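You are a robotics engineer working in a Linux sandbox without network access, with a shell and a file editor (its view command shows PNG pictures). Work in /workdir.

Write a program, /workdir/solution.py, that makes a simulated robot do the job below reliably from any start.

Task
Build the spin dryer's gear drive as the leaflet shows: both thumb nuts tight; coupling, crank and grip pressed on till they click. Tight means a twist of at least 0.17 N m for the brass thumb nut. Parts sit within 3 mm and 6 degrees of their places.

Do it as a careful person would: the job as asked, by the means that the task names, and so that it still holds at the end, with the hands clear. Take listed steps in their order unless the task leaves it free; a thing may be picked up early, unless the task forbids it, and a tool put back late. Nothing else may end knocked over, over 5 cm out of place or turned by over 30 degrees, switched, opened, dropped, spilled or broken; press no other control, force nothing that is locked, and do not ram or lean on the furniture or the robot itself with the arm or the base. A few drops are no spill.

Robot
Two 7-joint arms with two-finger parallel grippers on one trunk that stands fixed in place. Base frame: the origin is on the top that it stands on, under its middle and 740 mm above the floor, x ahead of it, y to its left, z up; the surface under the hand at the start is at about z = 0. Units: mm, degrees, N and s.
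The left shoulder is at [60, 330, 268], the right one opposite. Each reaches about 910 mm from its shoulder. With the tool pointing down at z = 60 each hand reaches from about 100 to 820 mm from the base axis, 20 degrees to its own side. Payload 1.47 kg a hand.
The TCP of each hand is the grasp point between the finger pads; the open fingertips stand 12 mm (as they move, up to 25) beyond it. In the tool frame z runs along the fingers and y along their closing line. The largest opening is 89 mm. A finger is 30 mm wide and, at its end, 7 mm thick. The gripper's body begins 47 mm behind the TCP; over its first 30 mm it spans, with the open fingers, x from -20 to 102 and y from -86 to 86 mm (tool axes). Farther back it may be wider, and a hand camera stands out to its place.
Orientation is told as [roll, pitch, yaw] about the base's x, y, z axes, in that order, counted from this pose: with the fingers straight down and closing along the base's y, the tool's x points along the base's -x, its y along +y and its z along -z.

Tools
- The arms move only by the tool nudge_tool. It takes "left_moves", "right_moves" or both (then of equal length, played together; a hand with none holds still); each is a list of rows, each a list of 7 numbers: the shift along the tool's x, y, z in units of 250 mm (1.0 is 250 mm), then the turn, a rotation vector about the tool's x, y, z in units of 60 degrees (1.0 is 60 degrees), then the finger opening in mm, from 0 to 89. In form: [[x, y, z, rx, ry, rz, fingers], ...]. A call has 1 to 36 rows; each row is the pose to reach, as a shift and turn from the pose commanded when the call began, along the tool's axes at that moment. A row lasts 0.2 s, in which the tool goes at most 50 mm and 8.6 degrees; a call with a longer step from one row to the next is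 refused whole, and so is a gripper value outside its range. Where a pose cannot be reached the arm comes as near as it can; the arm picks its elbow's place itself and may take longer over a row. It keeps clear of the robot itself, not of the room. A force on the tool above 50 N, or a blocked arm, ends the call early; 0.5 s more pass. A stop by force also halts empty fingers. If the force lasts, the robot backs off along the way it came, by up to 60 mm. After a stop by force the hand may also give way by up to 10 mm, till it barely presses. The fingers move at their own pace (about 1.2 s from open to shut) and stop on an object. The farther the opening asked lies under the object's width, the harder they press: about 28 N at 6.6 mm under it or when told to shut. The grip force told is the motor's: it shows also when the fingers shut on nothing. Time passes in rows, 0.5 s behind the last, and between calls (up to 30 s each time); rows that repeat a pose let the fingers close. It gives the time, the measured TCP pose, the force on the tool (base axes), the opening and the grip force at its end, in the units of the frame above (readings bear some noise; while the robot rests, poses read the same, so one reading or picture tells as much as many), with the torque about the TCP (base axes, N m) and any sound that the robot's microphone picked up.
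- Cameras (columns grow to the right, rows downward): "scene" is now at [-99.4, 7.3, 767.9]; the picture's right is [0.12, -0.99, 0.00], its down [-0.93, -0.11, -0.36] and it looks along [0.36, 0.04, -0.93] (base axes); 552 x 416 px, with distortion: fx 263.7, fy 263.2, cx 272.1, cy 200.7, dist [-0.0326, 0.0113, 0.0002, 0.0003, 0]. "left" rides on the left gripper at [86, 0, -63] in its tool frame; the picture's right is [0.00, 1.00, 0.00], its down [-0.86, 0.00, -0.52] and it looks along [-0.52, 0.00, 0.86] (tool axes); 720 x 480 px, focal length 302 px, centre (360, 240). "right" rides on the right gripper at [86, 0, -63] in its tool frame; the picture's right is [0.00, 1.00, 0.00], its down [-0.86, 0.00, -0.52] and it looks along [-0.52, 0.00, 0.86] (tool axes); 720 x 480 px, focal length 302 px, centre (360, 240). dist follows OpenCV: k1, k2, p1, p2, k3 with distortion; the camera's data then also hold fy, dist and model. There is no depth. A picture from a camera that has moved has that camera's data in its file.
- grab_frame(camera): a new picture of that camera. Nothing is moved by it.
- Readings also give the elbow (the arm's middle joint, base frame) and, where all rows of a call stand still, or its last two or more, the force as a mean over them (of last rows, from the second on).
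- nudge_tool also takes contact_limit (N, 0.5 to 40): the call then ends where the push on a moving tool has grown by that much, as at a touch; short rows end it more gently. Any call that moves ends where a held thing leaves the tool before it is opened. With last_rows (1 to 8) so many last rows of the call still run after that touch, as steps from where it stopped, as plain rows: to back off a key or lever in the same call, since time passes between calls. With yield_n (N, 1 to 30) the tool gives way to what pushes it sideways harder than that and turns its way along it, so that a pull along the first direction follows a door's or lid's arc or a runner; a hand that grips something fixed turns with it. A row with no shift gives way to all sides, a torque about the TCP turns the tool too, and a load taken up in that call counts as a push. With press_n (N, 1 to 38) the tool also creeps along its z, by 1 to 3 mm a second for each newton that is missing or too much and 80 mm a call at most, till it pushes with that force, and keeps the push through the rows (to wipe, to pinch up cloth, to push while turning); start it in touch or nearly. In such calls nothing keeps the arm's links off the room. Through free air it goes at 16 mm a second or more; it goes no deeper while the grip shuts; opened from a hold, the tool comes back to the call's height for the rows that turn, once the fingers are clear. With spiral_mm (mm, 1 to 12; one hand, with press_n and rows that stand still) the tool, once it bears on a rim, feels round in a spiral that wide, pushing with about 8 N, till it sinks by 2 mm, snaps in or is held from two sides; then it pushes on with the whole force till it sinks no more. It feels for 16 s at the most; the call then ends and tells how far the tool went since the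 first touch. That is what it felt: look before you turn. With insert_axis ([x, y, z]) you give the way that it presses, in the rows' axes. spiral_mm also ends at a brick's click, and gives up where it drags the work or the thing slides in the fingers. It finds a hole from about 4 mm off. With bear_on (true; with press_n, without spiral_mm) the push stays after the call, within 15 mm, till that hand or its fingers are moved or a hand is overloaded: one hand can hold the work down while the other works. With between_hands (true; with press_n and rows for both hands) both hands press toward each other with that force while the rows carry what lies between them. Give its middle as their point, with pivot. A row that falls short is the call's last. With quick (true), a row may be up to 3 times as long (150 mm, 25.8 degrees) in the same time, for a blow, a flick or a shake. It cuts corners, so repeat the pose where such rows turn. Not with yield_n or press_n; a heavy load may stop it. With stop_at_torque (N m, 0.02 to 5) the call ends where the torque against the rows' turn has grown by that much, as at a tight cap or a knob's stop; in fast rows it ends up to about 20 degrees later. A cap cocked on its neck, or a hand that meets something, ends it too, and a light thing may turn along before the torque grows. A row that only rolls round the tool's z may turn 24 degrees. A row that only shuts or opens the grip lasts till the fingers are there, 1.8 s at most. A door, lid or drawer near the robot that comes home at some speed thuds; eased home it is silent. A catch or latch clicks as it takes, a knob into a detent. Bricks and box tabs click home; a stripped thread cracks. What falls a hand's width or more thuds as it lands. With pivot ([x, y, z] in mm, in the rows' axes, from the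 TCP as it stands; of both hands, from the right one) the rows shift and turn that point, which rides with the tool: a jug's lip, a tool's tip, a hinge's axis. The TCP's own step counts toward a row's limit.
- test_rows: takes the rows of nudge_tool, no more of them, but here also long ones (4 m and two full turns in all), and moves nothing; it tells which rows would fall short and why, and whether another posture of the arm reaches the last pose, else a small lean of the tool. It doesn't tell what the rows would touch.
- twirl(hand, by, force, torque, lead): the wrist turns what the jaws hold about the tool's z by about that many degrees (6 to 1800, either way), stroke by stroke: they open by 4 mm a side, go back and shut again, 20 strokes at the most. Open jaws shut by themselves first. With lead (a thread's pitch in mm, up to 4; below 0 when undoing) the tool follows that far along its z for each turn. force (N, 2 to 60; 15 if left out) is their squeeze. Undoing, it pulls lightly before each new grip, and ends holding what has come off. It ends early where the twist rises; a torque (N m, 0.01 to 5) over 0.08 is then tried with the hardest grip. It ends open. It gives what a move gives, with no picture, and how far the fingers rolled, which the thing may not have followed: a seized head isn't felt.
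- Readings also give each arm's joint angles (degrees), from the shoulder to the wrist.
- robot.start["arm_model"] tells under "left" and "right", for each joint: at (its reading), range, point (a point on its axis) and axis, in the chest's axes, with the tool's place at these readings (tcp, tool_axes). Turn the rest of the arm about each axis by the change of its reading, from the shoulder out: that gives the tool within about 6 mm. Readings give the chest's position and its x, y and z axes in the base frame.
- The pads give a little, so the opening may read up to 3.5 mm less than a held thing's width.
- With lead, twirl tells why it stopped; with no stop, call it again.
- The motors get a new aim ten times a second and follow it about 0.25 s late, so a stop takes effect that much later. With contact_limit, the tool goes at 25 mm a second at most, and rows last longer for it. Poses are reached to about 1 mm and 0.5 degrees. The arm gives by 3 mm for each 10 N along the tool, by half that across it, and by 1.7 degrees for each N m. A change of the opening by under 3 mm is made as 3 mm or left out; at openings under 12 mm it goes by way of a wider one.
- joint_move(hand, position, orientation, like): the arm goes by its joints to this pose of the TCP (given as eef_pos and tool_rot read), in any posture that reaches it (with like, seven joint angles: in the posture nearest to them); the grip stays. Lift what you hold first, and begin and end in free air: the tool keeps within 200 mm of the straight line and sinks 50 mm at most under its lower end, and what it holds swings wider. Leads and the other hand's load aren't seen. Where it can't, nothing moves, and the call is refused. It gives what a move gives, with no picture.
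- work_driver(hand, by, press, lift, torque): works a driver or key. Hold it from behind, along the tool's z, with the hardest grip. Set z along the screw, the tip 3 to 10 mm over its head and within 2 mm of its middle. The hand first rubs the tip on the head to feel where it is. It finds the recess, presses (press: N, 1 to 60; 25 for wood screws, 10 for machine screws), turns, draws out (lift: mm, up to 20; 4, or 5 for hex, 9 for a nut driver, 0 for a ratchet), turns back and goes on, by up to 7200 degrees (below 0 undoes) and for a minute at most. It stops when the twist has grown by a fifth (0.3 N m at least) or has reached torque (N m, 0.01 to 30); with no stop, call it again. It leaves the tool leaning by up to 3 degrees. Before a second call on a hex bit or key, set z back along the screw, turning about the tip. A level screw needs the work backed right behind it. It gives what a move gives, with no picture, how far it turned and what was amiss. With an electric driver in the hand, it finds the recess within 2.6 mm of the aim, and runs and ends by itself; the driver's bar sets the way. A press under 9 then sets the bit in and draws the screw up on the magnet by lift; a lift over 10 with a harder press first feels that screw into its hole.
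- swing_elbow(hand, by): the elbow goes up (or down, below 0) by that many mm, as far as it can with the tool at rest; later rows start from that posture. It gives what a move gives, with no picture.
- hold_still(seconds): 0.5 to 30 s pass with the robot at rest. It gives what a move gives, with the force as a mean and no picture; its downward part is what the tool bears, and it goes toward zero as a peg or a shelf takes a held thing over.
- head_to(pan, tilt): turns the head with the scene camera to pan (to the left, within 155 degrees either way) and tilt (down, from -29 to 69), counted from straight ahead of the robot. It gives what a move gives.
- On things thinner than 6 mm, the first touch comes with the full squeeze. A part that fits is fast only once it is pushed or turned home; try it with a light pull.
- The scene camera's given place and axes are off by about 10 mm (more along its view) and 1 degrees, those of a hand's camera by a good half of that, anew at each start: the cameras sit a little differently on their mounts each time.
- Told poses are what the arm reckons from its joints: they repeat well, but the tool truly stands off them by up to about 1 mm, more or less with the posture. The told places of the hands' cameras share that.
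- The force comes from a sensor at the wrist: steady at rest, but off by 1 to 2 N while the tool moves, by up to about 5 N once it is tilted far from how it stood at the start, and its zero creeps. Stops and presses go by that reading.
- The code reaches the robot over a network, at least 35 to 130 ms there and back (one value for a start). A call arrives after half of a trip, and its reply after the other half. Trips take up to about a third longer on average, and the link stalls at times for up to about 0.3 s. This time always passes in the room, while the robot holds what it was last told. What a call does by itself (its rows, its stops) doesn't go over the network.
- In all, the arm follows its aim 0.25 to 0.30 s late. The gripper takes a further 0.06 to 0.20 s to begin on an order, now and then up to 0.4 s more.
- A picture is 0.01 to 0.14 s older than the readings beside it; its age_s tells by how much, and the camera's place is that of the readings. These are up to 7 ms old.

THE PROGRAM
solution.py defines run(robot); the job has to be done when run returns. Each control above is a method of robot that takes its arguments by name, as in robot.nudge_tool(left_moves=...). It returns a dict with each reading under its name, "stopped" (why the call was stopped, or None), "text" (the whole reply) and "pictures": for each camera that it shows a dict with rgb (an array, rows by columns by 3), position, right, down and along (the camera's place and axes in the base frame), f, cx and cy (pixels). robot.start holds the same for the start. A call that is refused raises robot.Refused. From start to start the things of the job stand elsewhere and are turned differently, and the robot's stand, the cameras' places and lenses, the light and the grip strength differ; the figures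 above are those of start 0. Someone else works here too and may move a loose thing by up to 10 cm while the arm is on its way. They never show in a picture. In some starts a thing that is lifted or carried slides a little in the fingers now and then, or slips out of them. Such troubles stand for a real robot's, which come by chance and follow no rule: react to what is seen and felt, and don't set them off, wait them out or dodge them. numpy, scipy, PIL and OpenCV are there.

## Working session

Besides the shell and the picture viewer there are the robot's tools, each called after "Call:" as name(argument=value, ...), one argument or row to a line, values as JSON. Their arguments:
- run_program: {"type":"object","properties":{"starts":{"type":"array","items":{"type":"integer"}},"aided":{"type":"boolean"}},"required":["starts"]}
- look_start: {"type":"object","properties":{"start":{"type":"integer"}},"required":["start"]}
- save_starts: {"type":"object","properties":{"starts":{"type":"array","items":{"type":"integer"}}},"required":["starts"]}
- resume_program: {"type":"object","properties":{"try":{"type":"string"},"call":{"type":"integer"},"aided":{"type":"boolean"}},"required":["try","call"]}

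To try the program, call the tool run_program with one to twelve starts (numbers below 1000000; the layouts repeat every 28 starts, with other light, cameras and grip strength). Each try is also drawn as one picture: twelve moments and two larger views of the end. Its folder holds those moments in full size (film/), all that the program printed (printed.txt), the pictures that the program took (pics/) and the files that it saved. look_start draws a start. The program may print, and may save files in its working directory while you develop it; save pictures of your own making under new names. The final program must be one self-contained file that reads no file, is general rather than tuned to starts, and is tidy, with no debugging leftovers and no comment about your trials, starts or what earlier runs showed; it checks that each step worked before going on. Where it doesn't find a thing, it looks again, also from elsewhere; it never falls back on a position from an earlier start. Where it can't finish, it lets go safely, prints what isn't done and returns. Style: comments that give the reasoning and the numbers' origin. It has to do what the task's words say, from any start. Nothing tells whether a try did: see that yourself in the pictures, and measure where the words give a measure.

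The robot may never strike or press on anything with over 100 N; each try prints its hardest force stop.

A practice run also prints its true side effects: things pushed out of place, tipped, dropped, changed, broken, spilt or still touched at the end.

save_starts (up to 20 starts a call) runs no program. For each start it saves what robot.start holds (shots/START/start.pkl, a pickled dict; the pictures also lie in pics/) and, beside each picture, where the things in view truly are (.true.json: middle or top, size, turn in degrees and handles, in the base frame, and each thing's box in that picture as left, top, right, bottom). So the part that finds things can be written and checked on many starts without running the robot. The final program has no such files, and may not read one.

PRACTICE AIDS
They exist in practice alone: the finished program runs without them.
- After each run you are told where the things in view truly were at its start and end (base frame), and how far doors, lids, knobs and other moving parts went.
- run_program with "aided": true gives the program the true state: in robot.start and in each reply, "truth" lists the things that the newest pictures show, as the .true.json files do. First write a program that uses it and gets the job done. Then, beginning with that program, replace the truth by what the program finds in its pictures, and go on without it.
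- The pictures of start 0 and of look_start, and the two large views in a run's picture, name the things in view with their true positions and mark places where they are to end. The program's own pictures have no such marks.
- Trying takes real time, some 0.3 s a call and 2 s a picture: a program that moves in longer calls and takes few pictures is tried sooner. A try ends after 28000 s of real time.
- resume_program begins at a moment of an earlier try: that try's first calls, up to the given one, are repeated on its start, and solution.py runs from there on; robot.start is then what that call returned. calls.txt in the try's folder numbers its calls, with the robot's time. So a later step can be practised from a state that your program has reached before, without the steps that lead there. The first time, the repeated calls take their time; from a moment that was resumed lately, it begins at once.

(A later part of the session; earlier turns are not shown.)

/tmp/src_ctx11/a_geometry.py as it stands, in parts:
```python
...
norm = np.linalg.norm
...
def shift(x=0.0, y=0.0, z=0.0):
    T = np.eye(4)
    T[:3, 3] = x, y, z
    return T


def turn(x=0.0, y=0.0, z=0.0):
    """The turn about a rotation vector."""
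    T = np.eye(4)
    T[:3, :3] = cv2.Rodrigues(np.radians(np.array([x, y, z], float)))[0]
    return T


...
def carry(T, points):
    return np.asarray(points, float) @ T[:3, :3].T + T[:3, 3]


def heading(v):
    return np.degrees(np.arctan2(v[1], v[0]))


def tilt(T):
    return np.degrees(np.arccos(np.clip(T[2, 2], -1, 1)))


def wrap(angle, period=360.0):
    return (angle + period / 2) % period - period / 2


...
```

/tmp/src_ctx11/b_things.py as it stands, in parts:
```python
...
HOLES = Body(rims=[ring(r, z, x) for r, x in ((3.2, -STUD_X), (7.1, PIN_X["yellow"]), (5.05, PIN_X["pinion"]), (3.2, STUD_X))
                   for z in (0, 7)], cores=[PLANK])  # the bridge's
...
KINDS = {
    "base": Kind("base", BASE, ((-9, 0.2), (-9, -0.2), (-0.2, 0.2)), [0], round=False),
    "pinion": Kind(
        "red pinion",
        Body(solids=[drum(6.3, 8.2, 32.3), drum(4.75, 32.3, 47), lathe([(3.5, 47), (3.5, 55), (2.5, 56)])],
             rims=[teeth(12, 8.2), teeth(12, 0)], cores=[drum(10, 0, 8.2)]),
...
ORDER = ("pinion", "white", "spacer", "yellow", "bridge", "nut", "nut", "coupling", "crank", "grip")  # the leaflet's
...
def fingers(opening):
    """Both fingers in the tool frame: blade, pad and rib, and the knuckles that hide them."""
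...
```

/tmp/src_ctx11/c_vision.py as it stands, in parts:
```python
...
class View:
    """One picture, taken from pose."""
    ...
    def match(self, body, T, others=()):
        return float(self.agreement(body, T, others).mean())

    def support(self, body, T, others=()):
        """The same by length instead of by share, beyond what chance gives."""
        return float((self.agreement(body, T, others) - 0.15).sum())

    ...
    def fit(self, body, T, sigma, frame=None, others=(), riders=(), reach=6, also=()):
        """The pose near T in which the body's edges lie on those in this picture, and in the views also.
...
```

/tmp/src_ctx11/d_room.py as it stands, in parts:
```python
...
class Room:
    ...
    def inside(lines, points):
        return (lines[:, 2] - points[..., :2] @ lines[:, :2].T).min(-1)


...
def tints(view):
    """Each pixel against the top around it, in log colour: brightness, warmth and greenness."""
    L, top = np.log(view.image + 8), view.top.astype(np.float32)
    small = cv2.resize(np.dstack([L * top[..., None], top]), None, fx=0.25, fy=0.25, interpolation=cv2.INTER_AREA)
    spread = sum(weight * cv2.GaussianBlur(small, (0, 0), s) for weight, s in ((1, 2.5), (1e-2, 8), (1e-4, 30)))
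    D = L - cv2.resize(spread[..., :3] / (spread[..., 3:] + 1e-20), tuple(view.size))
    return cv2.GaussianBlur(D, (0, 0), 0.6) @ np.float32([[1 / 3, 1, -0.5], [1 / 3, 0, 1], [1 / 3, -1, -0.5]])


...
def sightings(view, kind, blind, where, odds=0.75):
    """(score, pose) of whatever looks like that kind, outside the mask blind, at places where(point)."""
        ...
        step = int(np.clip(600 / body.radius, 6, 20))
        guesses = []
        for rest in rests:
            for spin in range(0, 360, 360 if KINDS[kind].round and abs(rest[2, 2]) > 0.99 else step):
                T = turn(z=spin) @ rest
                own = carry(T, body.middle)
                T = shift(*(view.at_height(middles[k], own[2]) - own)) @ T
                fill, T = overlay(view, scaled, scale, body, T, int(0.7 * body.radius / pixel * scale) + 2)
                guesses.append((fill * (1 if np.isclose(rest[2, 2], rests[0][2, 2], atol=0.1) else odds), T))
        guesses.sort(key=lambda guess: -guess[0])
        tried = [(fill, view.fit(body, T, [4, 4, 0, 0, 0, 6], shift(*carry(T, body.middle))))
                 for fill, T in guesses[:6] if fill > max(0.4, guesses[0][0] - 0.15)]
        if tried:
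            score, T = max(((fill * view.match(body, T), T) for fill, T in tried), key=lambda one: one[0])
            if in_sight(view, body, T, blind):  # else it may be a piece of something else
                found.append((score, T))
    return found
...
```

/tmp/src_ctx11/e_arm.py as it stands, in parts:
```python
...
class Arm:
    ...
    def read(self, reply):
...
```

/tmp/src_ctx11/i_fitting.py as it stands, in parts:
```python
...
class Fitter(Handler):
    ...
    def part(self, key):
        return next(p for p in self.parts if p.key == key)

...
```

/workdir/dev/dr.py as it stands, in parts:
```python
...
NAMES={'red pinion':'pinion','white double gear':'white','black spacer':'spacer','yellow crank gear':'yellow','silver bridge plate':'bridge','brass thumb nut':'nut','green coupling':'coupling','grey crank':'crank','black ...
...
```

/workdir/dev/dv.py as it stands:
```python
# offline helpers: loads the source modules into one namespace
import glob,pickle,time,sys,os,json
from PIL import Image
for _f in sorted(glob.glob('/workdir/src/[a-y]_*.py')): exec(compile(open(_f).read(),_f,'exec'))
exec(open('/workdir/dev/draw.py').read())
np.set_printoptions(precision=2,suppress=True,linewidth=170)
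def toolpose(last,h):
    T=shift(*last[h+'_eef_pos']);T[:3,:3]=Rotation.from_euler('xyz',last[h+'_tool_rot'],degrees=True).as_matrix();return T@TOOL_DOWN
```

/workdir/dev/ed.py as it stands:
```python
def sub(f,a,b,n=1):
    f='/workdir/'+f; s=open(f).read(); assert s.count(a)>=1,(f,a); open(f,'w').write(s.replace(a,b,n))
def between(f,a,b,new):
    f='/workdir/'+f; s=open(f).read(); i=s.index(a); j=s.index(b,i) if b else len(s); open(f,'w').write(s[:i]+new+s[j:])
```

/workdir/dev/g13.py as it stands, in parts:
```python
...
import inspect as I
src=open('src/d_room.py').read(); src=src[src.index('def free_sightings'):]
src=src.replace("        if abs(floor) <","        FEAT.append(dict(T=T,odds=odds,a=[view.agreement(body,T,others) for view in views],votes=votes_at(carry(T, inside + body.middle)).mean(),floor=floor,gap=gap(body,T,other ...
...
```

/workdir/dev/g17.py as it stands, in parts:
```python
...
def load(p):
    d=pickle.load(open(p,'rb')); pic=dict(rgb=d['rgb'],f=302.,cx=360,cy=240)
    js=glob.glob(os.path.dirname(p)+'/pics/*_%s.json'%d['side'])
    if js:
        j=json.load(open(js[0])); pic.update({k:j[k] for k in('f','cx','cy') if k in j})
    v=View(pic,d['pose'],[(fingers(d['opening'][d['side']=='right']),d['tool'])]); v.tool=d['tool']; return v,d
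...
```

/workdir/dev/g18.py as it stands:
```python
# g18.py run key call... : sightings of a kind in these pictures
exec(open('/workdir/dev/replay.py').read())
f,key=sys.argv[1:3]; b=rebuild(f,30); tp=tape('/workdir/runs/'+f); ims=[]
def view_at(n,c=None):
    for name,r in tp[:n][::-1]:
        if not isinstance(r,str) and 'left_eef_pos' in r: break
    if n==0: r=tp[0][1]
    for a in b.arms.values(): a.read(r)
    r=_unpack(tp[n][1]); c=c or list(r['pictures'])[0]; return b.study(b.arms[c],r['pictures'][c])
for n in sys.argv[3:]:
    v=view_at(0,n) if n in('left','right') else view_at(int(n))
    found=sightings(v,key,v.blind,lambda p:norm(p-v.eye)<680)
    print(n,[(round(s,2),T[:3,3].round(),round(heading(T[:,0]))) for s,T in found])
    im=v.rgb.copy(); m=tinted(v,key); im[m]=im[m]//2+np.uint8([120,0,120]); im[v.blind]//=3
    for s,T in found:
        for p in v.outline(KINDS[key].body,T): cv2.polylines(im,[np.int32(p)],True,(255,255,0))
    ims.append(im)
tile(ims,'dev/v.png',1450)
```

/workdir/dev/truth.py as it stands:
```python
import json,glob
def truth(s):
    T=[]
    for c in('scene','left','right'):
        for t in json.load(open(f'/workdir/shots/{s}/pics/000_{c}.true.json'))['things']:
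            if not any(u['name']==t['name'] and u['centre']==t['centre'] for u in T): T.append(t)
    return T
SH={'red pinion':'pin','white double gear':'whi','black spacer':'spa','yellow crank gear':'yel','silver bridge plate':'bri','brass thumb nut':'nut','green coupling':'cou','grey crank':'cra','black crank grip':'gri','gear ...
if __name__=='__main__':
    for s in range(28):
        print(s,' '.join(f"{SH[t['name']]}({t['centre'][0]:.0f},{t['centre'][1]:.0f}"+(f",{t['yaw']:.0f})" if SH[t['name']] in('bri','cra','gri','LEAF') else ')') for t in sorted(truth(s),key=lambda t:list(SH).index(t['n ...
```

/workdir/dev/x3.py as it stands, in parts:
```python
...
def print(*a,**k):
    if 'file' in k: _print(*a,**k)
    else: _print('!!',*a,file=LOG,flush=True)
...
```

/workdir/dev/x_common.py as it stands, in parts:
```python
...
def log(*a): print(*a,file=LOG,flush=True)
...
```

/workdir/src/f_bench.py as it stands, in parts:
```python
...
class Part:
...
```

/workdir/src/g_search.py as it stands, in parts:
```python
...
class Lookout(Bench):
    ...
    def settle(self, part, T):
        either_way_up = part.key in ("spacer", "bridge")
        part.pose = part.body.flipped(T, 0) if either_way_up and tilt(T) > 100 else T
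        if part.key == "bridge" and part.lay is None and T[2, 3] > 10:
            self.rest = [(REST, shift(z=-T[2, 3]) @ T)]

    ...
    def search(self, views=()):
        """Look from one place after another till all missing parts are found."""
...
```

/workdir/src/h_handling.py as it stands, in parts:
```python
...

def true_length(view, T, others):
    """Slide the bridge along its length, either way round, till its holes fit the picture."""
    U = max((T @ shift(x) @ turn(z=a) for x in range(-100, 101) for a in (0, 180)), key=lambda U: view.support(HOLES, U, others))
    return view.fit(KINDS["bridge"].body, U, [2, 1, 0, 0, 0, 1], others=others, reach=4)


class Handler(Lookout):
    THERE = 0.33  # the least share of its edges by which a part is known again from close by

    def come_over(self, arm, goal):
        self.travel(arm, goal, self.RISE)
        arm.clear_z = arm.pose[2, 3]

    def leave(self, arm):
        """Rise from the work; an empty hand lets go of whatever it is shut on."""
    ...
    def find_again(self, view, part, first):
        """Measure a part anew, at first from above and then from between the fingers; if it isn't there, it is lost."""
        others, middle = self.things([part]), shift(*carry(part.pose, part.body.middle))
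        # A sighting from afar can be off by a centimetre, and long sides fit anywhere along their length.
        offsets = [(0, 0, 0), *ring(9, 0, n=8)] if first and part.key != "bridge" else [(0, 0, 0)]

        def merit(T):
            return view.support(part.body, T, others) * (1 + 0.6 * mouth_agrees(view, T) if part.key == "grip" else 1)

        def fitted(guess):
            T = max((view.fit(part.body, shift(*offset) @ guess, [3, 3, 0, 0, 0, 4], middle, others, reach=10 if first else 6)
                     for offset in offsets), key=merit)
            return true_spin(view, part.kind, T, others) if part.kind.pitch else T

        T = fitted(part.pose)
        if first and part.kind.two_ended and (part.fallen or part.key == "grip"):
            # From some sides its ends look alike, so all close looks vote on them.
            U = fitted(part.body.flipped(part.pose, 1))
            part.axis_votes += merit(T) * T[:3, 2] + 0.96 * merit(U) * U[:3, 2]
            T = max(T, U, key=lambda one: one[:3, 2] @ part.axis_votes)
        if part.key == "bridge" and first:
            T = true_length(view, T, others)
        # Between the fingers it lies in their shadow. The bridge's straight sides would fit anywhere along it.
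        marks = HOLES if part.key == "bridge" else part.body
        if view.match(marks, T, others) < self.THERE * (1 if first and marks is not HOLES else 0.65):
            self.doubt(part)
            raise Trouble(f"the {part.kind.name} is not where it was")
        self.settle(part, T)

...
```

```bash
cd /workdir && cat dev/x_common.py dev/x3.py; cat dev/state.py; ls runs | tail -30; nproc; df -h /workdir /tmp
```

```text
# ---- development only
import pickle,time,os
np.set_printoptions(precision=2,suppress=True,linewidth=170)
NAMES={'red pinion':'pinion','white double gear':'white','black spacer':'spacer','yellow crank gear':'yellow','silver bridge plate':'bridge','brass thumb nut':'nut','green coupling':'coupling','grey crank':'crank','black crank grip':'grip'}
LOG=open('log.txt','w')
def log(*a): print(*a,file=LOG,flush=True)
def _pack(r):
    r=dict(r); r['pictures']={k:{**p,'rgb':cv2.imencode('.png',p['rgb'],[cv2.IMWRITE_PNG_COMPRESSION,1])[1]} for k,p in (r.get('pictures') or {}).items()}; return r
def _unpack(r):
    if isinstance(r,str): return r
    r=dict(r); r['pictures']={k:{**p,'rgb':cv2.imdecode(p['rgb'],1)} for k,p in r['pictures'].items()}; return r
def tape(folder):
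    out=[]
    with open(folder+'/tape.pkl','rb') as f:
        while True:
            try: out.append(pickle.load(f))
            except EOFError: return out
class Spy:
    """Logs and records calls; with /workdir/dev/resume.txt ('folder call') the first calls come from that try's tape."""
    def __init__(s,r,old=None):
        s.r=r; s.Refused=r.Refused; s.n=0; s.old=old or []; s.out=open('tape.pkl','wb')
        if old is None and 'arm_model' not in r.start or old is None and r.start['time_s']>0:
            folder,n=open('/workdir/dev/resume.txt').read().split(); s.old=tape('/workdir/runs/'+folder)[:int(n)+1]
        s.start=_unpack(s.old[0][1]) if s.old else r.start
        s.truth=s.start.get('truth'); pickle.dump(('start',_pack(s.start)),s.out)
    def __getattr__(s,name):
        def call(**kw):
            s.n+=1; f1=lambda v:' '.join('%g'%x for x in np.round(np.ravel(v),1)+0.)
            short=' '.join(f'{k[0]}{len(v)}[{f1(np.array(v[-1])*[250,250,250,60,60,60,1])}]' if k.endswith('_moves') else f'{k}={f1(v) if isinstance(v,list) else v}' for k,v in kw.items() if k not in('like','position','orientation'))
            if s.n<len(s.old):
                if s.old[s.n][0]!=name: log('TAPE MISMATCH',s.n,name,s.old[s.n][0]); raise SystemExit('tape mismatch')
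                r=_unpack(s.old[s.n][1])
            else:
                try: r=getattr(s.r,name)(**kw)
                except s.Refused as x: r=str(x)
            pickle.dump((name,r if isinstance(r,str) else _pack(r)),s.out); s.out.flush()
            if isinstance(r,str): log('#%d'%s.n,name,short,kw.get('position'),kw.get('orientation'),'REFUSED',r); raise s.Refused(r)
            if r.get('truth'): s.truth=r['truth']
            h=kw.get('hand') or ('left' if 'left_moves' in kw else 'right')
            if 'time_s' in r:
                extra=[l for l in r['text'].split('\n') if not l.startswith(('time_s','left_','right_','chest','head pan','left joints allow','right joints allow')) and l!=r['stopped']]
                st=(r['stopped'] or '').replace('the force on the tool changed by as much as was asked','touch').split('; the commanded pose')[0].replace('stopped in ','')
                log('#%d'%s.n,name[:5],short,'| t%.0f'%r['time_s'],f1(r[h+'_eef_pos']),'/',f1(r[h+'_tool_rot']),'F',f1(r[h+'_force']),'Tz',r[h+'_wrist_torque'][2],'w',r[h+'_grip_width'],r[h+'_grip_force'],('q '+f1(np.round(r[h+'_joint angles']))) if name=='joint_move' else '','STOP '+st if st else '',' | '.join(extra)[:500])
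            else: log('#%d'%s.n,name[:5],short,r['text'][:300] if name!='grab_frame' else '')
            return r
        return call

import traceback
exec(open('/workdir/dev/draw.py').read())
def show(T): return 'None' if T is None else f'{T[:3,3].round(1)} y{heading(T[:,0]):.1f} t{tilt(T):.1f}'
N=[0]
def save(b,v,items,name,others=()):
    name=f'{b.robot.n:03d}_{name}'
    try: tile([draw(v,items,3,20,others=others),draw(v,items,3,20,others=others,dots=False)],name+'.png')
    except Exception as e: log('draw',e)
    pickle.dump(dict(rgb=v.rgb,pose=v.pose,tool=v.tool,side=[k for k,a in b.arms.items() if getattr(a,'view',None) is v][0] if any(getattr(a,'view',None) is v for a in b.arms.values()) else None,items=[T for _,T in items],opening=[a.opening for a in b.arms.values()],all=[(p.key,p.pose,p.placed) for p in [b.base]+b.parts]),open(name+'.pkl','wb'))
def truth(b,part,T):
    if not b.robot.truth or T is None: return ''
    c=carry(T,part.body.middle)
    ts=[t for t in b.robot.truth if NAMES.get(t['name'])==part.key]
    if not ts: return 'TRUTH unseen'
    t=min(ts,key=lambda t:norm(np.array(t['centre'])-c))
    return f"TRUTH d{(c-np.array(t['centre'])).round(1)} y{t['yaw']} t{t['tilt']} z{t['foot_top_z']}"
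_look=Arm.look
def look(s,picture=None):
    s.view=_look(s,picture); return s.view
Arm.look=look
_print=print
def print(*a,**k):
    if 'file' in k: _print(*a,**k)
    else: _print('!!',*a,file=LOG,flush=True)
class Dev(Fitter):
    def find_again(s,view,part,first):
        T0=part.pose
        if part.placed: return super().find_again(view,part,first)
        try: super().find_again(view,part,first)
        finally:
            T=T0 if part.pose is None else part.pose; o=s.things([part])
            log('  seen',part.key,show(part.pose),'d',(T-T0)[:2,3].round(1),'m%.2f'%view.match(part.body,T,o),truth(s,part,T)); save(s,view,[(part.body,T)],part.key+'_seen',o)
    def take(s,arm,part,G,width,opening):
        log('TAKE',part.key,arm.side,G[:3,3].round(1),'lean %.0f'%(180-tilt(G)),'rate %.1f'%s.rate(arm.side,[part.pose@G],opening,[part])[0],'cpu %.0f'%time.process_time())
        super().take(arm,part,G,width,opening); h=arm.load[1]; T=arm.view.tool@h
        log('  held',h[:3,3].round(1),'m%.2f'%arm.view.match(part.body,T),truth(s,part,T)); save(s,arm.view,[(part.body,T)],part.key+'_shut')
    def regard_load(s,arm,view):
        part,h0=arm.load
        try: T=super().regard_load(arm,view)
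        except Trouble: save(s,view,[(part.body,view.tool@h0)],part.key+'_loadbad'); log(truth(s,part,view.tool@h0)); raise
        log('  load',arm.load[1][:3,3].round(1),turn_of(arm.load[1]@inv(h0)).round(1),'m%.2f'%view.match(part.body,T),truth(s,part,T)); save(s,view,[(part.body,T)],part.key+'_load'); return T
    def regard_base(s,view,hiding=()):
        super().regard_base(view,hiding); log('  base',show(s.base.pose),'m%.2f'%view.match(FITTINGS,s.base.pose,[*hiding,*s.things([s.base])]),' '.join(f'{p.key}:{s.mark_spin(p.key):.0f}({abs(p.votes):.2f})' for p in s.parts if p.placed and p.kind.mark))
    def regard_crank(s,view,hiding):
        super().regard_crank(view,hiding); c=s.part('crank'); log('  crank',show(inv(s.seat(c))@c.pose),'m%.2f'%view.match(c.body,c.pose,hiding)); save(s,view,[(c.body,c.pose)],'crank_on',hiding)
    def mount(s,arm,spin):
        part=arm.load[0]; log('MOUNT',part.key,'spin %.0f'%spin,'rate %.1f'%s.rate(arm.side,[s.seat(part)@turn(z=spin)@inv(arm.load[1])],arm.opening+8)[0]); super().mount(arm,spin)
    def insert(s,arm,z,slack):
        p=arm.pose; log('  insert to z %.1f'%z); super().insert(arm,z,slack); log('  gap %.1f'%(arm.pose[2,3]-z),'side',(arm.pose-p)[:2,3].round(1))
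    def set_down(s,arm,side): log('SETDOWN',arm.load[0].key,side); super().set_down(arm,side)
    def inspect(s,view,part):
        T0=part.pose
        try: return super().inspect(view,part)
        finally:
            T=T0 if part.pose is None else part.pose; o=s.things([part])
            log('  INSPECT',part.key,show(inv(s.seat(part))@T),'m%.2f'%view.match(part.body,T,o),truth(s,part,T)); save(s,view,[(part.body,T)],part.key+'_after',o)
    def screw(s,nut): log('SCREW'); super().screw(nut)
    def press(s,part): log('PRESS',part.key); super().press(part)
    def search(s,views=()):
        s.searches=getattr(s,'searches',0)+1
        if s.searches>CAP-5: raise RuntimeError('too many searches')
        log('SEARCH'); super().search(views); log('  found',' '.join(p.key+str(p.pose[:2,3].round())+('' if tilt(p.pose)<5 else 't%.0f'%tilt(p.pose)) for p in [s.base]+s.parts if p.pose is not None and not p.placed))
    def attempt(s,step,*a):
        r=super().attempt(step,*a); s.troubles=getattr(s,'troubles',0)+bool(r)
        if s.troubles>CAP: raise RuntimeError('too many troubles')
        return r
    def drag(s,part): log('DRAG',part.key); super().drag(part)
    def aim_crank(s): log('AIM'); super().aim_crank()
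    def circle(s,place):
        log('CIRCLE',place.round()); views=super().circle(place); s.circ=(views,place,s.things()); return views
_fs=free_sightings
def free_sightings(views,kind,near,others,on_top):
    t0=time.process_time(); res=_fs(views,kind,near,others,on_top); score,T=max(res,key=lambda o:o[0],default=(0,None)); b=BENCH[0]; part=b.part(kind)
    log('  FREE',kind,'%.2f'%score,show(T),'on base',show(None if T is None else inv(b.base.pose)@T),truth(b,part,T),'%.0fs'%(time.process_time()-t0))
    name=f'{b.robot.n:03d}_{kind}_free'
    pickle.dump(dict(views=[(cv2.imencode('.png',v.rgb)[1],v.pose,v.tool,v.f,v.centre,np.packbits(v.blind),np.packbits(v.top)) for v in views],kind=kind,near=near,on_top=on_top,T=T,truth=b.robot.truth,
        things=[(p.key,p.pose) for p in [b.base]+b.parts if p.pose is not None]+[('rest',U) for _,U in b.rest]),open(name+'.pkl','wb'))
    if T is not None: tile([draw(v,[(part.body,T)],2,40,others=others) for v in views],name+'.png')
    return res
BENCH=[]; CAP=45
def run(robot):
    robot=Spy(robot); b=Dev(robot); BENCH.append(b)
    try: b.build(); b.let_go()
    except Exception: _print('\n'.join(l for l in traceback.format_exc().split('\n') if '^^' not in l)[-500:])
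    _print('done:',sum(p.done for p in b.parts),'troubles',getattr(b,'troubles',0),'cpu %.0f'%time.process_time())
# the bench as it was at a saved look
exec(open('/workdir/dev/replay.py').read())
def state(f,n=None):
    ps=sorted(p for p in glob.glob(f'/workdir/runs/{f}/*.pkl') if p.split('/')[-1][0].isdigit() and 'free' not in p)
    num=lambda p:int(p.split('/')[-1].split('_')[0]); p=max((p for p in ps if n is None or num(p)<=n),key=num); d=pickle.load(open(p,'rb')); n=n or num(p)
    L=open(f'/workdir/runs/{f}/log.txt').read().split('\n'); tp=tape('/workdir/runs/'+f)
    first=int([l for l in L[:[l[:4] for l in L].index('TAKE')] if l[0]=='#'][-1].split()[0][1:])
    b=rebuild(f,first); b.surveyed=True; mode=False
    for q,(k,T,pl) in zip([b.base]+b.parts,d['all']): q.pose=T; q.placed=q.done=pl
    for l in L:
        if l[:1].isupper(): mode=l.startswith(('CIRCLE','SEARCH'))
        if l[:1]=='#' and first<(k:=int(l.split()[0][1:]))<=n and not isinstance(tp[k][1],str):
            r=_unpack(tp[k][1])
            if tp[k][0]!='grab_frame': [a.read(r) for a in b.arms.values()]
            elif mode: (c,pic),=r['pictures'].items(); b.study(b.arms[c],pic)
    b.chart(); b.find_sectors(); return b
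038_start125
038_start126
038_start127
038_start128
038_start129
038_start130
039_start122
039_start123
039_start125
039_start129
040_start131
040_start132
040_start133
040_start134
040_start135
040_start136
040_start137
040_start157
041_start159
041_start160
041_start161
041_start162
041_start163
041_start164
041_start165
041_start166
041_start167
041_start168
041_start169
041_start170
2
Filesystem      Size  Used Avail Use% Mounted on
/dev/vda        252G   17G   65G  20% /
/dev/vda        252G   17G   65G  20% /
```

```bash
cd /workdir && cat dev/replay.py | head -40; python - <<'E'
import pickle
o,t,e=pickle.load(open('/tmp/views/041_start168.pkl','rb'))
print(len(o)); 
for x in t: print({k:v for k,v in x.items() if k not in('box',)})
E
```

```text
# offline: rebuild the room from a try's pictures (first n calls) 
exec(open('/workdir/dev/dv.py').read())
os.chdir('/tmp'); exec(open('/workdir/dev/x_common.py').read()); os.chdir('/workdir')
def rebuild(folder,n=10**9):
    tp=tape('/workdir/runs/'+folder)[:n]
    class R:
        class Refused(Exception): pass
        start=_unpack(tp[0][1])
    b=Fitter(R); b.scan_scene(R.start['pictures']['scene'])
    for s,a in b.arms.items(): b.room.learn(b.study(a,R.start['pictures'][s]))
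    for name,r in tp[1:]:
        r=_unpack(r)
        if isinstance(r,str): continue
        if name=='grab_frame':
            (c,p),=r['pictures'].items()
            if c=='scene': b.scan_scene(p)
            else: b.room.learn(b.study(b.arms[c],p))
        else:
            for a in b.arms.values(): a.read(r)
    b.chart(); return b
def roommap(b,out='dev/v.png'):
    H=np.max([z*(plan<0) for z,plan in b.room.slabs],axis=0)
    im=cv2.applyColorMap(np.uint8(H*0.9),cv2.COLORMAP_JET)[...,::-1].copy(); im[b.room.inside(b.room.walls,b.room.cells)<0]//=2
    for body,T in b.things()+STAND:
        P=carry(T,body.points); P=P[P[:,2]<330]; im[b.room.index(P)]=255
    Image.fromarray(cv2.resize(im[::-1,::-1],None,fx=2,fy=2,interpolation=0)).save(out)
16
{'name': 'red pinion', 'centre': [354.0, 391.0, 28.0], 'size': [21.0, 21.0, 56.0], 'yaw': 146.0, 'tilt': 0, 'foot_top_z': [0.0, 56.0]}
{'name': 'white double gear', 'centre': [301.0, 190.0, 16.0], 'size': [51.0, 51.0, 32.0], 'yaw': 124.0, 'tilt': 0, 'foot_top_z': [0.0, 32.0]}
{'name': 'black spacer', 'centre': [138.0, 193.0, 7.0], 'size': [18.0, 18.0, 13.0], 'yaw': 121.0, 'tilt': 0, 'foot_top_z': [0.0, 13.0]}
{'name': 'yellow crank gear', 'centre': [236.0, 384.0, 31.0], 'size': [57.0, 57.0, 62.0], 'yaw': 52.0, 'tilt': 0, 'foot_top_z': [0.0, 62.0]}
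{'name': 'silver bridge plate', 'centre': [215.0, -46.0, 18.0], 'size': [206.0, 32.0, 7.0], 'yaw': -96.0, 'tilt': 0, 'foot_top_z': [14.0, 21.0]}
{'name': 'brass thumb nut', 'centre': [139.0, 134.0, 7.0], 'size': [25.0, 24.0, 13.0], 'yaw': -155.0, 'tilt': 0, 'foot_top_z': [0.0, 13.0]}
{'name': 'brass thumb nut', 'centre': [102.0, 18.0, 7.0], 'size': [25.0, 24.0, 13.0], 'yaw': 108.0, 'tilt': 0, 'foot_top_z': [0.0, 13.0]}
{'name': 'green coupling', 'centre': [327.0, 48.0, 8.0], 'size': [22.0, 22.0, 16.0], 'yaw': -68.0, 'tilt': 0, 'foot_top_z': [0.0, 16.0]}
{'name': 'grey crank', 'centre': [37.0, 119.0, 11.0], 'size': [82.0, 25.0, 38.0], 'yaw': 80.0, 'tilt': 90, 'foot_top_z': [-4.0, 26.0]}
{'name': 'black crank grip', 'centre': [281.0, -231.0, 11.0], 'size': [22.0, 22.0, 38.0], 'yaw': -77.0, 'tilt': 90, 'foot_top_z': [0.0, 22.0]}
{'name': 'gear drive leaflet', 'centre': [499.0, 139.0, 133.0], 'size': [420.0, 193.0, 265.0], 'yaw': -85.0, 'tilt': 0, 'foot_top_z': [0.0, 265.0]}
{'name': 'bridge rest', 'centre': [214.0, -48.0, 7.0], 'size': [135.0, 50.0, 14.0], 'yaw': -96.0, 'tilt': 0, 'foot_top_z': [0.0, 14.0]}
{'name': 'yellow spares bin', 'centre': [489.0, 737.0, 35.0], 'size': [110.0, 160.0, 70.0], 'yaw': -93.0, 'tilt': 0, 'foot_top_z': [0.0, 70.0]}
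{'name': 'yellow spares bin', 'centre': [269.0, 751.0, 35.0], 'size': [110.0, 160.0, 70.0], 'yaw': -88.0, 'tilt': 0, 'foot_top_z': [0.0, 70.0]}
{'name': 'yellow spares bin', 'centre': [480.0, -363.0, 35.0], 'size': [110.0, 160.0, 70.0], 'yaw': -90.0, 'tilt': 0, 'foot_top_z': [0.0, 70.0]}
{'name': 'yellow spares bin', 'centre': [260.0, -379.0, 35.0], 'size': [110.0, 160.0, 70.0], 'yaw': -96.0, 'tilt': 0, 'foot_top_z': [0.0, 70.0]}
```

```bash
cd /workdir && cat > dev/sv.py <<'E'
# sv.py part(0|1) out keys... : sightings in the cached survey views against the truth
exec(open('/workdir/dev/replay.py').read())
NAMES['gear drive base']='base'
def load_views(p):
    o,t,e=pickle.load(open(p,'rb')); views=[]
    for n,png,pose,tool,f,c,blind,top in o:
        v=View(dict(rgb=cv2.imdecode(png,1),f=f[0],fy=f[1],cx=c[0]+.5,cy=c[1]+.5),pose); v.tool=tool; v.n=n
        v.blind,v.top=(np.unpackbits(x).reshape(480,720)>0 for x in (blind,top)); v.tints=tints(v); views.append(v)
    return views,t,e
if __name__=='__main__':
  rows=[]
  for p in sorted(glob.glob('/tmp/views/*.pkl'))[int(sys.argv[1])::2]:
    views,truth,edges=load_views(p); f=p.split('/')[-1][:-4]
    for key in sys.argv[3:]:
        ts=[t for t in truth if NAMES.get(t['name'])==key]
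        if not ts: continue
        for v in views:
            for s,T in sightings(v,key,v.blind,lambda q:Room.inside(edges,q)>-10 and norm(q-v.eye)<680):
                c=carry(T,KINDS[key].body.middle); t=min(ts,key=lambda t:norm(c-t['centre']))
                rows.append((f,key,v.n,s,c-t['centre'],T,t))
  pickle.dump(rows,open(sys.argv[2]+sys.argv[1]+'.pkl','wb'))
E
cat > dev/sv2.py <<'E'
import pickle,sys,numpy as np,collections
rows=sum((pickle.load(open(sys.argv[1]+k+'.pkl','rb')) for k in '01'),[])
for key in sorted({r[1] for r in rows}):
    R=[r for r in rows if r[1]==key and r[3]>0.27]; good=[r for r in R if np.linalg.norm(r[4])<8]
    print(key,'sightings',len(R),'good',len(good),'median score %.2f'%np.median([r[3] for r in good]),'runs',len({r[0] for r in R}))
    for f in sorted({r[0] for r in R}):
        b=max((r for r in R if r[0]==f),key=lambda r:r[3])
        if np.linalg.norm(b[4])>8: print('   best is off',f,b[2],'%.2f'%b[3],b[4].round())
E
export OMP_NUM_THREADS=1 OPENBLAS_NUM_THREADS=1; time (for k in 0 1; do python dev/sv.py $k /tmp/sv_old bridge white crank & done; wait); python dev/sv2.py /tmp/sv_old
```

```text
bridge sightings 157 good 124 median score 0.61 runs 54
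   best is off 031_start21 6 0.59 [ -7.  -6. -14.]
   best is off 041_start168 29 0.54 [-12. -16. -14.]
crank sightings 149 good 138 median score 0.43 runs 54
white sightings 162 good 162 median score 0.61 runs 54
real	4m3.206s
user	7m53.997s
sys	0m0.603s
```

```bash
cd /workdir && python - <<'E'
import pickle,sys,numpy as np
rows=sum((pickle.load(open('/tmp/sv_old'+k+'.pkl','rb')) for k in '01'),[])
for r in sorted(rows,key=lambda r:r[0]):
    if r[1]=='bridge' and r[3]>0.27 and np.linalg.norm(r[4])>8: print(r[0],r[2],'%.2f'%r[3],r[4].round())
E
python dev/g18.py 041_start168 bridge right 29
```

```text
031_start16 left 0.54 [  7.  -8. -14.]
031_start16 right 0.58 [  2.   3. -15.]
031_start18 13 0.55 [ 6. 12. -0.]
031_start19 28 0.36 [10. -9. -1.]
031_start20 4 0.43 [-0. 12. -0.]
031_start21 6 0.59 [ -7.  -6. -14.]
031_start24 left 0.40 [  0. -11. -14.]
034_start20 4 0.43 [ 1. 13. -0.]
034_start27 9 0.64 [ -9. -14. -14.]
035_start2 4 0.28 [201. 250. -14.]
036_start1 12 0.36 [ -6. -12.  -0.]
036_start11 18 0.28 [206. 323.  -0.]
036_start12 4 0.45 [ -2. -11. -14.]
036_start2 4 0.29 [201. 249. -14.]
039_start123 5 0.45 [ -3. -10. -14.]
039_start123 22 0.36 [-11.   8. -14.]
039_start129 9 0.28 [ 21. -40.  -0.]
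039_start129 24 0.39 [  7. -15.  -0.]
039_start129 27 0.38 [ 25. -49.  -0.]
040_start132 38 0.31 [ 8. 64. -0.]
040_start133 9 0.67 [ -9. -14. -14.]
040_start133 11 0.45 [ -8. -31.  -0.]
040_start134 21 0.49 [-2.  8. -0.]
040_start136 4 0.49 [14. 21. -0.]
040_start157 13 0.33 [ 25. -52.  -1.]
041_start160 4 0.46 [ 3.  8. -0.]
041_start161 12 0.45 [ -9. -33.  -0.]
041_start164 11 0.28 [ 28.  44. -14.]
041_start165 13 0.40 [-143.  933.   -0.]
041_start167 right 0.30 [11. 59. -0.]
041_start167 9 0.66 [ -8. -15. -14.]
041_start168 29 0.54 [-12. -16. -14.]
041_start170 4 0.27 [201. 251. -14.]
right [(0.2, array([ 669., -293.,   14.]), -91)]
29 [(0.27, array([415., 232.,  14.]), 95), (0.54, array([203., -62.,   0.]), -96)]
```

View /workdir/dev/v.png

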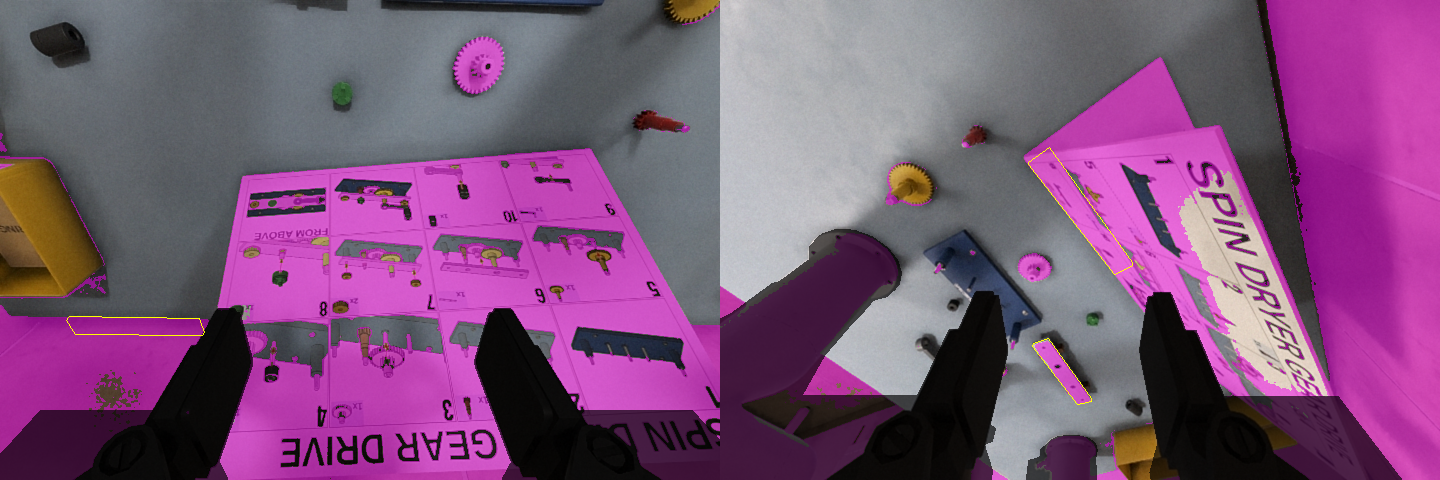

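```bash
cd /workdir && rm -rf /tmp/src_ctx12 && cp -r src /tmp/src_ctx12 && python - <<'E'
exec(open('dev/ed.py').read())
sub('src/d_room.py','''    return cv2.GaussianBlur(D, (0, 0), 0.6) @ np.float32([[1 / 3, 1, -0.5], [1 / 3, 0, 1], [1 / 3, -1, -0.5]])
''','''    D = cv2.GaussianBlur(D, (0, 0), 0.6) @ np.float32([[1 / 3, 1, -0.5], [1 / 3, 0, 1], [1 / 3, -1, -0.5]])
    glaring = D[..., 0] > 0.3  # glare bleaches the warmth out of pale metal
    D[glaring, 1] = D[glaring, 1].clip(0.2)
    return D
''')
sub('src/d_room.py','''np.isclose(rest[2, 2], rests[0][2, 2], atol=0.1)''','''np.allclose(rest[2, 2:], rests[0][2, 2:], atol=0.1)''')
E
python - <<'E'
import os; os.chdir('/workdir')
exec(open('dev/dv.py').read())
for k in KINDS: print(k,[r[2,2:].round(2) for r in KINDS[k].rests])
E
export OMP_NUM_THREADS=1 OPENBLAS_NUM_THREADS=1; time (for k in 0 1; do python dev/sv.py $k /tmp/sv_new bridge white crank & done; wait); python dev/sv2.py /tmp/sv_new; cat dev/dv.py
```

```text
base [array([1., 0.])]
pinion [array([1., 0.]), array([-0.15, 11.64])]
white [array([1., 0.]), array([-0.63, 24.98])]
spacer [array([1., 0.]), array([0., 9.])]
yellow [array([1., 0.]), array([-0.4 , 29.26])]
bridge [array([ 1., 14.]), array([1., 0.])]
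nut [array([1., 0.]), array([ 0. , 12.4]), array([-1., 13.])]
coupling [array([1., 0.]), array([ 0.  , 10.85]), array([-1., 16.])]
crank [array([ 0., 12.]), array([ 0., 12.]), array([1., 0.])]
grip [array([ 0.  , 10.95]), array([1., 0.]), array([-1. , 37.9])]
bridge sightings 166 good 148 median score 0.60 runs 54
crank sightings 149 good 138 median score 0.44 runs 54
white sightings 162 good 162 median score 0.61 runs 54
# offline helpers: loads the source modules into one namespace
import glob,pickle,time,sys,os,json
from PIL import Image
for _f in sorted(glob.glob('/workdir/src/[a-y]_*.py')): exec(compile(open(_f).read(),_f,'exec'))
exec(open('/workdir/dev/draw.py').read())
np.set_printoptions(precision=2,suppress=True,linewidth=170)
def toolpose(last,h):
    T=shift(*last[h+'_eef_pos']);T[:3,:3]=Rotation.from_euler('xyz',last[h+'_tool_rot'],degrees=True).as_matrix();return T@TOOL_DOWN
real	4m9.165s
user	7m59.664s
sys	0m0.534s
```

```bash
cd /workdir && python - <<'E'
exec(open('dev/ed.py').read())
between('src/h_handling.py','def true_length(','class Handler','''def true_holes(view, T, others):
    """Shift the bridge till its holes fit the picture: along its length, either way round, and onto or off its rest."""
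    body, fits = KINDS["bridge"].body, []
    heights = {round(T[2, 3], 1), *(rest[2, 3] for rest in KINDS["bridge"].rests if tilt(T) < 1)}
    for z, aside in itertools.product(heights, (0, -12, 12)):
        side = view.fit(body, shift(z=z - T[2, 3]) @ T @ shift(y=aside), [3, 3, 0, 0, 0, 4], others=others, reach=10)
        U = max((side @ shift(x) @ turn(z=a) for x in range(-100, 101) for a in (0, 180)),
                key=lambda U: view.support(HOLES, U, others))
        fits.append(view.fit(body, U, [2, 1, 0, 0, 0, 1], others=others, reach=4))
    return max(fits, key=lambda U: view.support(HOLES, U, others))


''')
sub('src/h_handling.py','T = true_length(view, T, others)','T = true_holes(view, T, others)')
E
cat > dev/g19.py <<'E'
# first looks at the bridge, from the logged prior and from wrong ones
exec(open('/workdir/dev/dv.py').read())
import re
key='bridge'; part_i=int(sys.argv[1]); rows=[]
def load(p):
    d=pickle.load(open(p,'rb')); pic=dict(rgb=d['rgb'],f=302.,cx=360,cy=240)
    js=glob.glob(os.path.dirname(p)+'/pics/*_%s.json'%d['side'])
    if js:
        j=json.load(open(js[0])); pic.update({k:j[k] for k in('f','cx','cy') if k in j})
    v=View(pic,d['pose'],[(fingers(d['opening'][d['side']=='right']),d['tool'])]); v.tool=d['tool']; return v,d
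class B(Handler):
    def __init__(s): s.rest=[];s.planned=[];s.mirages=[]
rng=np.random.default_rng(1)
for f in sorted(glob.glob('runs/0[34]*/log.txt'))[part_i::2]:
    n=0;first=False
    for l in open(f):
        if l.startswith('#'): n=int(l.split()[0][1:])
        elif l.startswith('TAKE'): first=True
        elif l.startswith('  seen'):
            if first and l.split()[1]==key:
                m=re.search(r'TRUTH d\[(.*)\] y(\S+) t(\S+)',l); p=os.path.dirname(f)+f'/{n:03d}_{key}_seen.pkl'
                if m and os.path.exists(p):
                    v,d=load(p); b=B(); b.base=Part('base'); b.parts=[Part(k) for k in ORDER]
                    for q,(k,T,pl) in zip([b.base]+b.parts,d['all']): q.pose=T
                    T=d['items'][0]; q=b.parts[4]; out=[]; true=carry(T,q.body.middle)-np.array(m[1].split(),float)
                    priors=[T]+([shift(*rng.normal(0,10,2),-14 if T[2,3]>7 else 14)@T] if tilt(T)<1 and norm(np.array(m[1].split(),float))<5 else [])
                    t0=time.time()
                    for U in priors:
                        q.pose=U; b.rest=[]; b.settle(q,U)
                        try: b.find_again(v,q,True)
                        except Trouble: out.append('gone'); continue
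                        e=carry(q.pose,q.body.middle)-true; a=wrap(heading(q.pose[:,0])-float(m[2]))
                        out.append(('ok' if norm(e)<4 and abs(a)<3 else f'BAD{e.round()}{a:.0f}')+' %.2f'%v.match(HOLES,q.pose))
                    rows.append((f[5:-8],n,m[3],m[1],out,'%.0fs'%(time.time()-t0)))
                    if any(not o.startswith('ok') for o in out) or '168' in f: print(*rows[-1],flush=True)
            first=False
print(len(rows),'looks')
E
export OMP_NUM_THREADS=1 OPENBLAS_NUM_THREADS=1; time (for k in 0 1; do timeout 550 python dev/g19.py $k & done; wait)
```

```text
035_start19 298 162 -17.   12.5   8.2 ['BAD[-16.   2.  -3.]-180 0.43'] 2s
035_start19 360 162  3.3 -3.5 -1.1 ['BAD[ 3. -4. -1.]0 0.43'] 2s
035_start19 369 162  4.3 -4.6 -1.1 ['BAD[ 4. -4. -1.]-0 0.40'] 2s
035_start19 383 180  -3.  -11.7   2.9 ['BAD[ 1. -2.  5.]1 0.36'] 2s
035_start2 294 8 147.9  45.8  12.3 ['BAD[137.  44.  22.]167 0.33'] 2s
035_start2 323 0 -16.2   6.9   5.  ['BAD[-1.  1.  6.]0 0.28'] 2s
035_start2 364 0 -0.2  0.8  3.9 ['BAD[ 0. -5.  4.]-1 0.30'] 2s
035_start25 210 0 -1.2 -1.9 -0.5 ['ok 0.59', 'BAD[-27. -25. -14.]-1 0.24'] 8s
035_start26 267 0  0.4  0.3 -1.  ['ok 0.61', 'BAD[-34. -13. -50.]0 0.27'] 10s
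036_start11 291 0  0.6  0.2 -0.5 ['ok 0.73', 'BAD[ 20. -16.  -0.]-0 0.23'] 7s
036_start1 451 0 -0.  -0.2 -0.5 ['ok 0.73', 'gone'] 7s
040_start132 235 0  0.1 -0.  -1.5 ['ok 0.79', 'BAD[-3. -3.  3.]0 0.36'] 11s
040_start131 434 0 -4.5  3.9 11.4 ['gone'] 2s
040_start131 448 0 14.5  5.1 11.7 ['gone'] 2s
041_start168 189 0 -12.3 -16.  -14.5 ['ok 0.71'] 4s
041_start168 203 0   4.1  62.6 -14.5 ['ok 0.68'] 4s
041_start168 207 0   5.3  77.5 -14.5 ['ok 0.63'] 4s
041_start168 211 0   4.1  60.3 -14.5 ['ok 0.89'] 4s
041_start168 215 0   4.2  61.7 -14.5 ['ok 0.89'] 4s
041_start168 220 0   5.4  78.5 -14.5 ['ok 0.61'] 4s
041_start168 224 0  -2.    4.2 -14.5 ['ok 0.62'] 4s
041_start168 228 0  -2.3  -5.7 -14.5 ['ok 0.73'] 4s
041_start168 238 0  -0.2  13.8 -14.5 ['ok 0.62'] 4s
041_start168 245 0  -2.5  -6.3 -14.5 ['ok 0.77'] 4s
041_start168 249 0  -2.2  -5.5 -14.5 ['ok 0.76'] 4s
041_start168 260 0   0.1  14.2 -14.5 ['ok 0.54'] 4s
041_start168 267 0  -2.4  -6.3 -14.5 ['ok 0.76'] 4s
041_start168 271 0  -2.4  -6.3 -14.5 ['ok 0.75'] 4s
041_start168 279 0   0.1  14.1 -14.5 ['ok 0.59'] 4s
62 looks
040_start137 244 0 -0.3  0.6 -0.5 ['ok 0.55', 'BAD[18. 54. 14.]-0 0.24'] 8s
70 looks
real	7m50.373s
user	13m53.107s
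sys	0m0.309s
```

```bash
cd /workdir && cat dev/p4.py; python - <<'E'
# heights of loaded joint moves in logged runs
import glob,re,numpy as np
H=[]
for f in sorted(glob.glob('/workdir/runs/04[01]*/log.txt')):
    hs=[];cur=[]
    for l in open(f):
        m=re.match(r'#\d+ joint .*\| t\d+ (\S+) (\S+) (\S+) .* w (\S+) (\S+)',l)
        if m and float(m[5])>10 and float(m[4])>3: cur.append(float(m[3]))
        elif cur and not l.startswith('#'): hs.append(max(cur)); cur=[]
    H+=hs; print(f.split('/')[-2],[int(h) for h in hs])
print(np.histogram(H,[0,160,220,290,360,500])[0])
E
```

```text
exec(open('/workdir/dev/mock.py').read())
for st in map(int,sys.argv[1:]):
    b=mock(st); OUT.clear(); t0=time.time()
    b.find_sectors()
    for p in b.parts[1:]:
        n=len(OUT); side=min(SHOULDER,key=lambda s:norm(SHOULDER[s]-b.base.pose[:3,3]))
        if b.gets_shut_in(p,side): b.persist(lambda:p.stations and p.pose is not None,12,b.move_out,p,side); b.let_go()
        if len(OUT)>n: OUT.append('<'+p.key[:2])
    for p in b.parts:
        b.shunned=[]; OUT.append('|'+p.key[:2])
        if p.pose is None: p.pose=b.seat(p)@turn(z=b.spins(p)[0]); p.placed=True; continue
        for k in range(9):
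            try: b.advance(p)
            except Trouble as e:
                if OUT[-1]!="[%s]"%str(e)[4:30]: OUT.append("[%s]"%str(e)[4:30])
                b.shunned.append(b.errand); [b.leave(a) for a in b.arms.values()]
            if p.done: break
        else:
            OUT.append('FAIL'); p.pose=b.seat(p)@turn(z=b.spins(p)[0]); p.placed=True
            for a in b.arms.values(): a.load=None
    print(st,' '.join(OUT),'%.0fs'%(time.time()-t0),flush=True)
040_start131 [119, 130, 138, 119, 158, 210, 107, 107, 108, 107, 350, 107, 280, 107, 107, 108, 350, 160, 113, 210, 160, 210]
040_start132 [210, 167, 139, 118, 136, 159, 105, 151, 149, 159, 160, 167, 149, 150, 182, 210, 207]
040_start133 [107, 279, 132, 139, 119, 210, 210, 159, 279, 166, 104, 160, 112, 160, 167, 280, 182]
040_start134 [274, 158, 121, 210, 165, 210, 139]
040_start135 [210, 280, 150, 350, 131, 209, 139, 118, 280, 210, 158]
040_start136 [127, 111, 280, 181, 209, 139, 118, 158, 420, 151, 161, 280, 160, 209, 168, 180, 207]
040_start137 [130, 150, 111, 150, 118, 157, 106, 169, 160]
040_start157 [112, 149, 149, 149, 137, 209, 148, 209, 161, 210, 209, 209, 154, 160, 160, 108, 167, 182]
041_start159 [132, 140, 125, 210, 166, 160, 160, 160, 167, 210, 182, 210, 206]
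041_start160 [120, 131, 144, 118, 150, 160, 164, 280, 159, 163, 167, 150, 210, 185, 280, 207]
041_start161 [150, 280, 105, 112, 137, 141, 125, 280, 158, 151, 160, 210, 167, 209, 181, 119, 212]
041_start162 [142, 132, 226, 128, 128, 123, 156, 150, 158, 155, 160, 160, 167, 214, 350, 182, 112, 209, 201]
041_start163 [131, 139, 118, 158, 165, 160, 161, 168, 108, 279, 182, 113, 210, 207]
041_start164 [150, 210, 141, 125, 161, 113, 151, 160, 160, 166, 226, 181, 150, 210, 206]
041_start165 [132, 144, 119, 158, 163, 160, 165, 184, 350, 183, 280, 207]
041_start166 [151, 139, 105, 119, 157, 152, 159, 160, 168, 108, 209, 183, 279, 202]
041_start167 [280, 280, 343]
041_start168 [149, 149, 118, 152, 159]
041_start169 [132, 145, 119, 157, 151, 159, 161, 166, 150, 183, 350, 200]
041_start170 [210, 134, 149, 119, 161, 150, 160, 160, 167, 163, 126, 182, 150, 349, 210, 209, 206]
[131 115  20   8   1]
```

```bash
cd /workdir && cat dev/mock.py
```

```text
# kinematic dry run of the planner on all layouts
exec(open('/workdir/dev/dv.py').read()); exec(open('/workdir/dev/truth.py').read().split("if __name__")[0])
NAMES={'red pinion':'pinion','white double gear':'white','black spacer':'spacer','yellow crank gear':'yellow','silver bridge plate':'bridge','brass thumb nut':'nut','green coupling':'coupling','grey crank':'crank','black crank grip':'grip'}
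B=pickle.load(open('/workdir/dev/bases.pkl','rb')); OUT=[]
def jm(s,q): s.joints=np.array(q); s.pose=frames(s.side,q)[2][0]; s.stopped=None; s.moves=getattr(s,'moves',0)+1
def play(s,poses,openings=None,**o):
    q,ok=postures(s.side,poses[-1]); q=q[0]; q[6]=s.joints[6]+wrap(q[6]-s.joints[6]); s.joints=q; s.pose=frames(s.side,q)[2][0]; s.stopped=None
    if openings: s.asked=s.opening=openings[-1]
Arm.joint_move=jm; Arm.play=play; Arm.look=lambda s,p=None:None
class Mock(Fitter):
    def find_again(s,*a,**k): pass
    def put(s,arm,place): part,h=arm.load; s.come_over(arm,place@inv(h)); arm.go(place@inv(h)); part.pose=place if tilt(place)>60 else shift(*place[:2,3])@turn(z=heading(place[:,0])); arm.load=None; part.stations=part.stations+[place[:3,3]]; s.leave(arm)
    def regard_load(s,*a): pass
    def take(s,arm,part,G,w,o):
        OUT.append('%s%.0f'%(arm.side[0],s.rate(arm.side,[part.pose@G],o,[part])[0])+('' if G[2,2]<-.99 else '/%.0f'%(180-tilt(G))))
        s.reach_for(arm,part,part.pose@G,o); arm.opening=w; arm.asked=0; arm.load=part,inv(G); part.lay=part.pose; part.lose(part.pose[:3,3]); s.leave(arm)
    def mount(s,arm,spin):
        part,h=arm.load; T=s.seat(part)@turn(z=spin); OUT.append('M%.0f'%s.rate(arm.side,[T@inv(h)],arm.opening+8)[0])
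        s.come_over(arm,T@inv(h)); arm.go(T@inv(h)); arm.load=None; part.pose=T; part.placed=True; arm.set_fingers(arm.opening+8)
        if part.key=='nut': OUT.append('s%d'%np.ptp(s.free_rolls(arm,part,34)))
        s.leave(arm); part.done=True
    def scout(s): pass
    def drag(s,p):
        T=p.pose; Fitter.drag(s,p); p.pose=shift(*(p.last_place-carry(T,p.body.middle))*[1,1,0])@T; OUT.append('DRAG'+s.errand[0][0]+str((p.pose-T)[:2,3].round()))
    def search(s,*a): raise SystemError
def mock(st):
    class R:
        class Refused(Exception): pass
    R.start=pickle.load(open(f'/workdir/shots/{st}/start.pkl','rb')); b=Mock(R); b.base.pose,edges,_,_=B[st]; c=b.room.cells
    b.room.height[Room.inside(edges,c)>0]=0; b.room.votes[b.room.height==0]=1; nuts=[5,6]
    for t in truth(st):
        k=NAMES.get(t['name']); F=shift(*t['centre'][:2])@turn(z=t['yaw']); L=carry(inv(F),c)
        if 'leaflet' in t['name']: b.room.height=np.maximum(b.room.height,np.where((abs(L[...,0])<220)&(L[...,1]>-105),np.clip((L[...,1]+110)*3.5,0,280),0))
        elif 'bin' in t['name']: b.room.height[(abs(L[...,0])<70)&(abs(L[...,1])<100)]=170
        elif k:
            p=b.parts[nuts.pop()] if k=='nut' else b.part(k); K=KINDS[k]
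            T=turn(z=t['yaw']+{'crank':180,'grip':90}.get(k,0))@K.rests[st%2 if k=='crank' else 0]; m=carry(T,K.body.middle)
            p.pose=shift(*(np.array(t['centre'][:2])-m[:2]))@T
            if k=='bridge': b.rest=[(REST,shift(z=-14)@p.pose)]
    b.room.height=b.room.height.astype(np.float32); b.chart(); b.surveyed=True
    for a in b.arms.values(): a.opening=50
    return b
```

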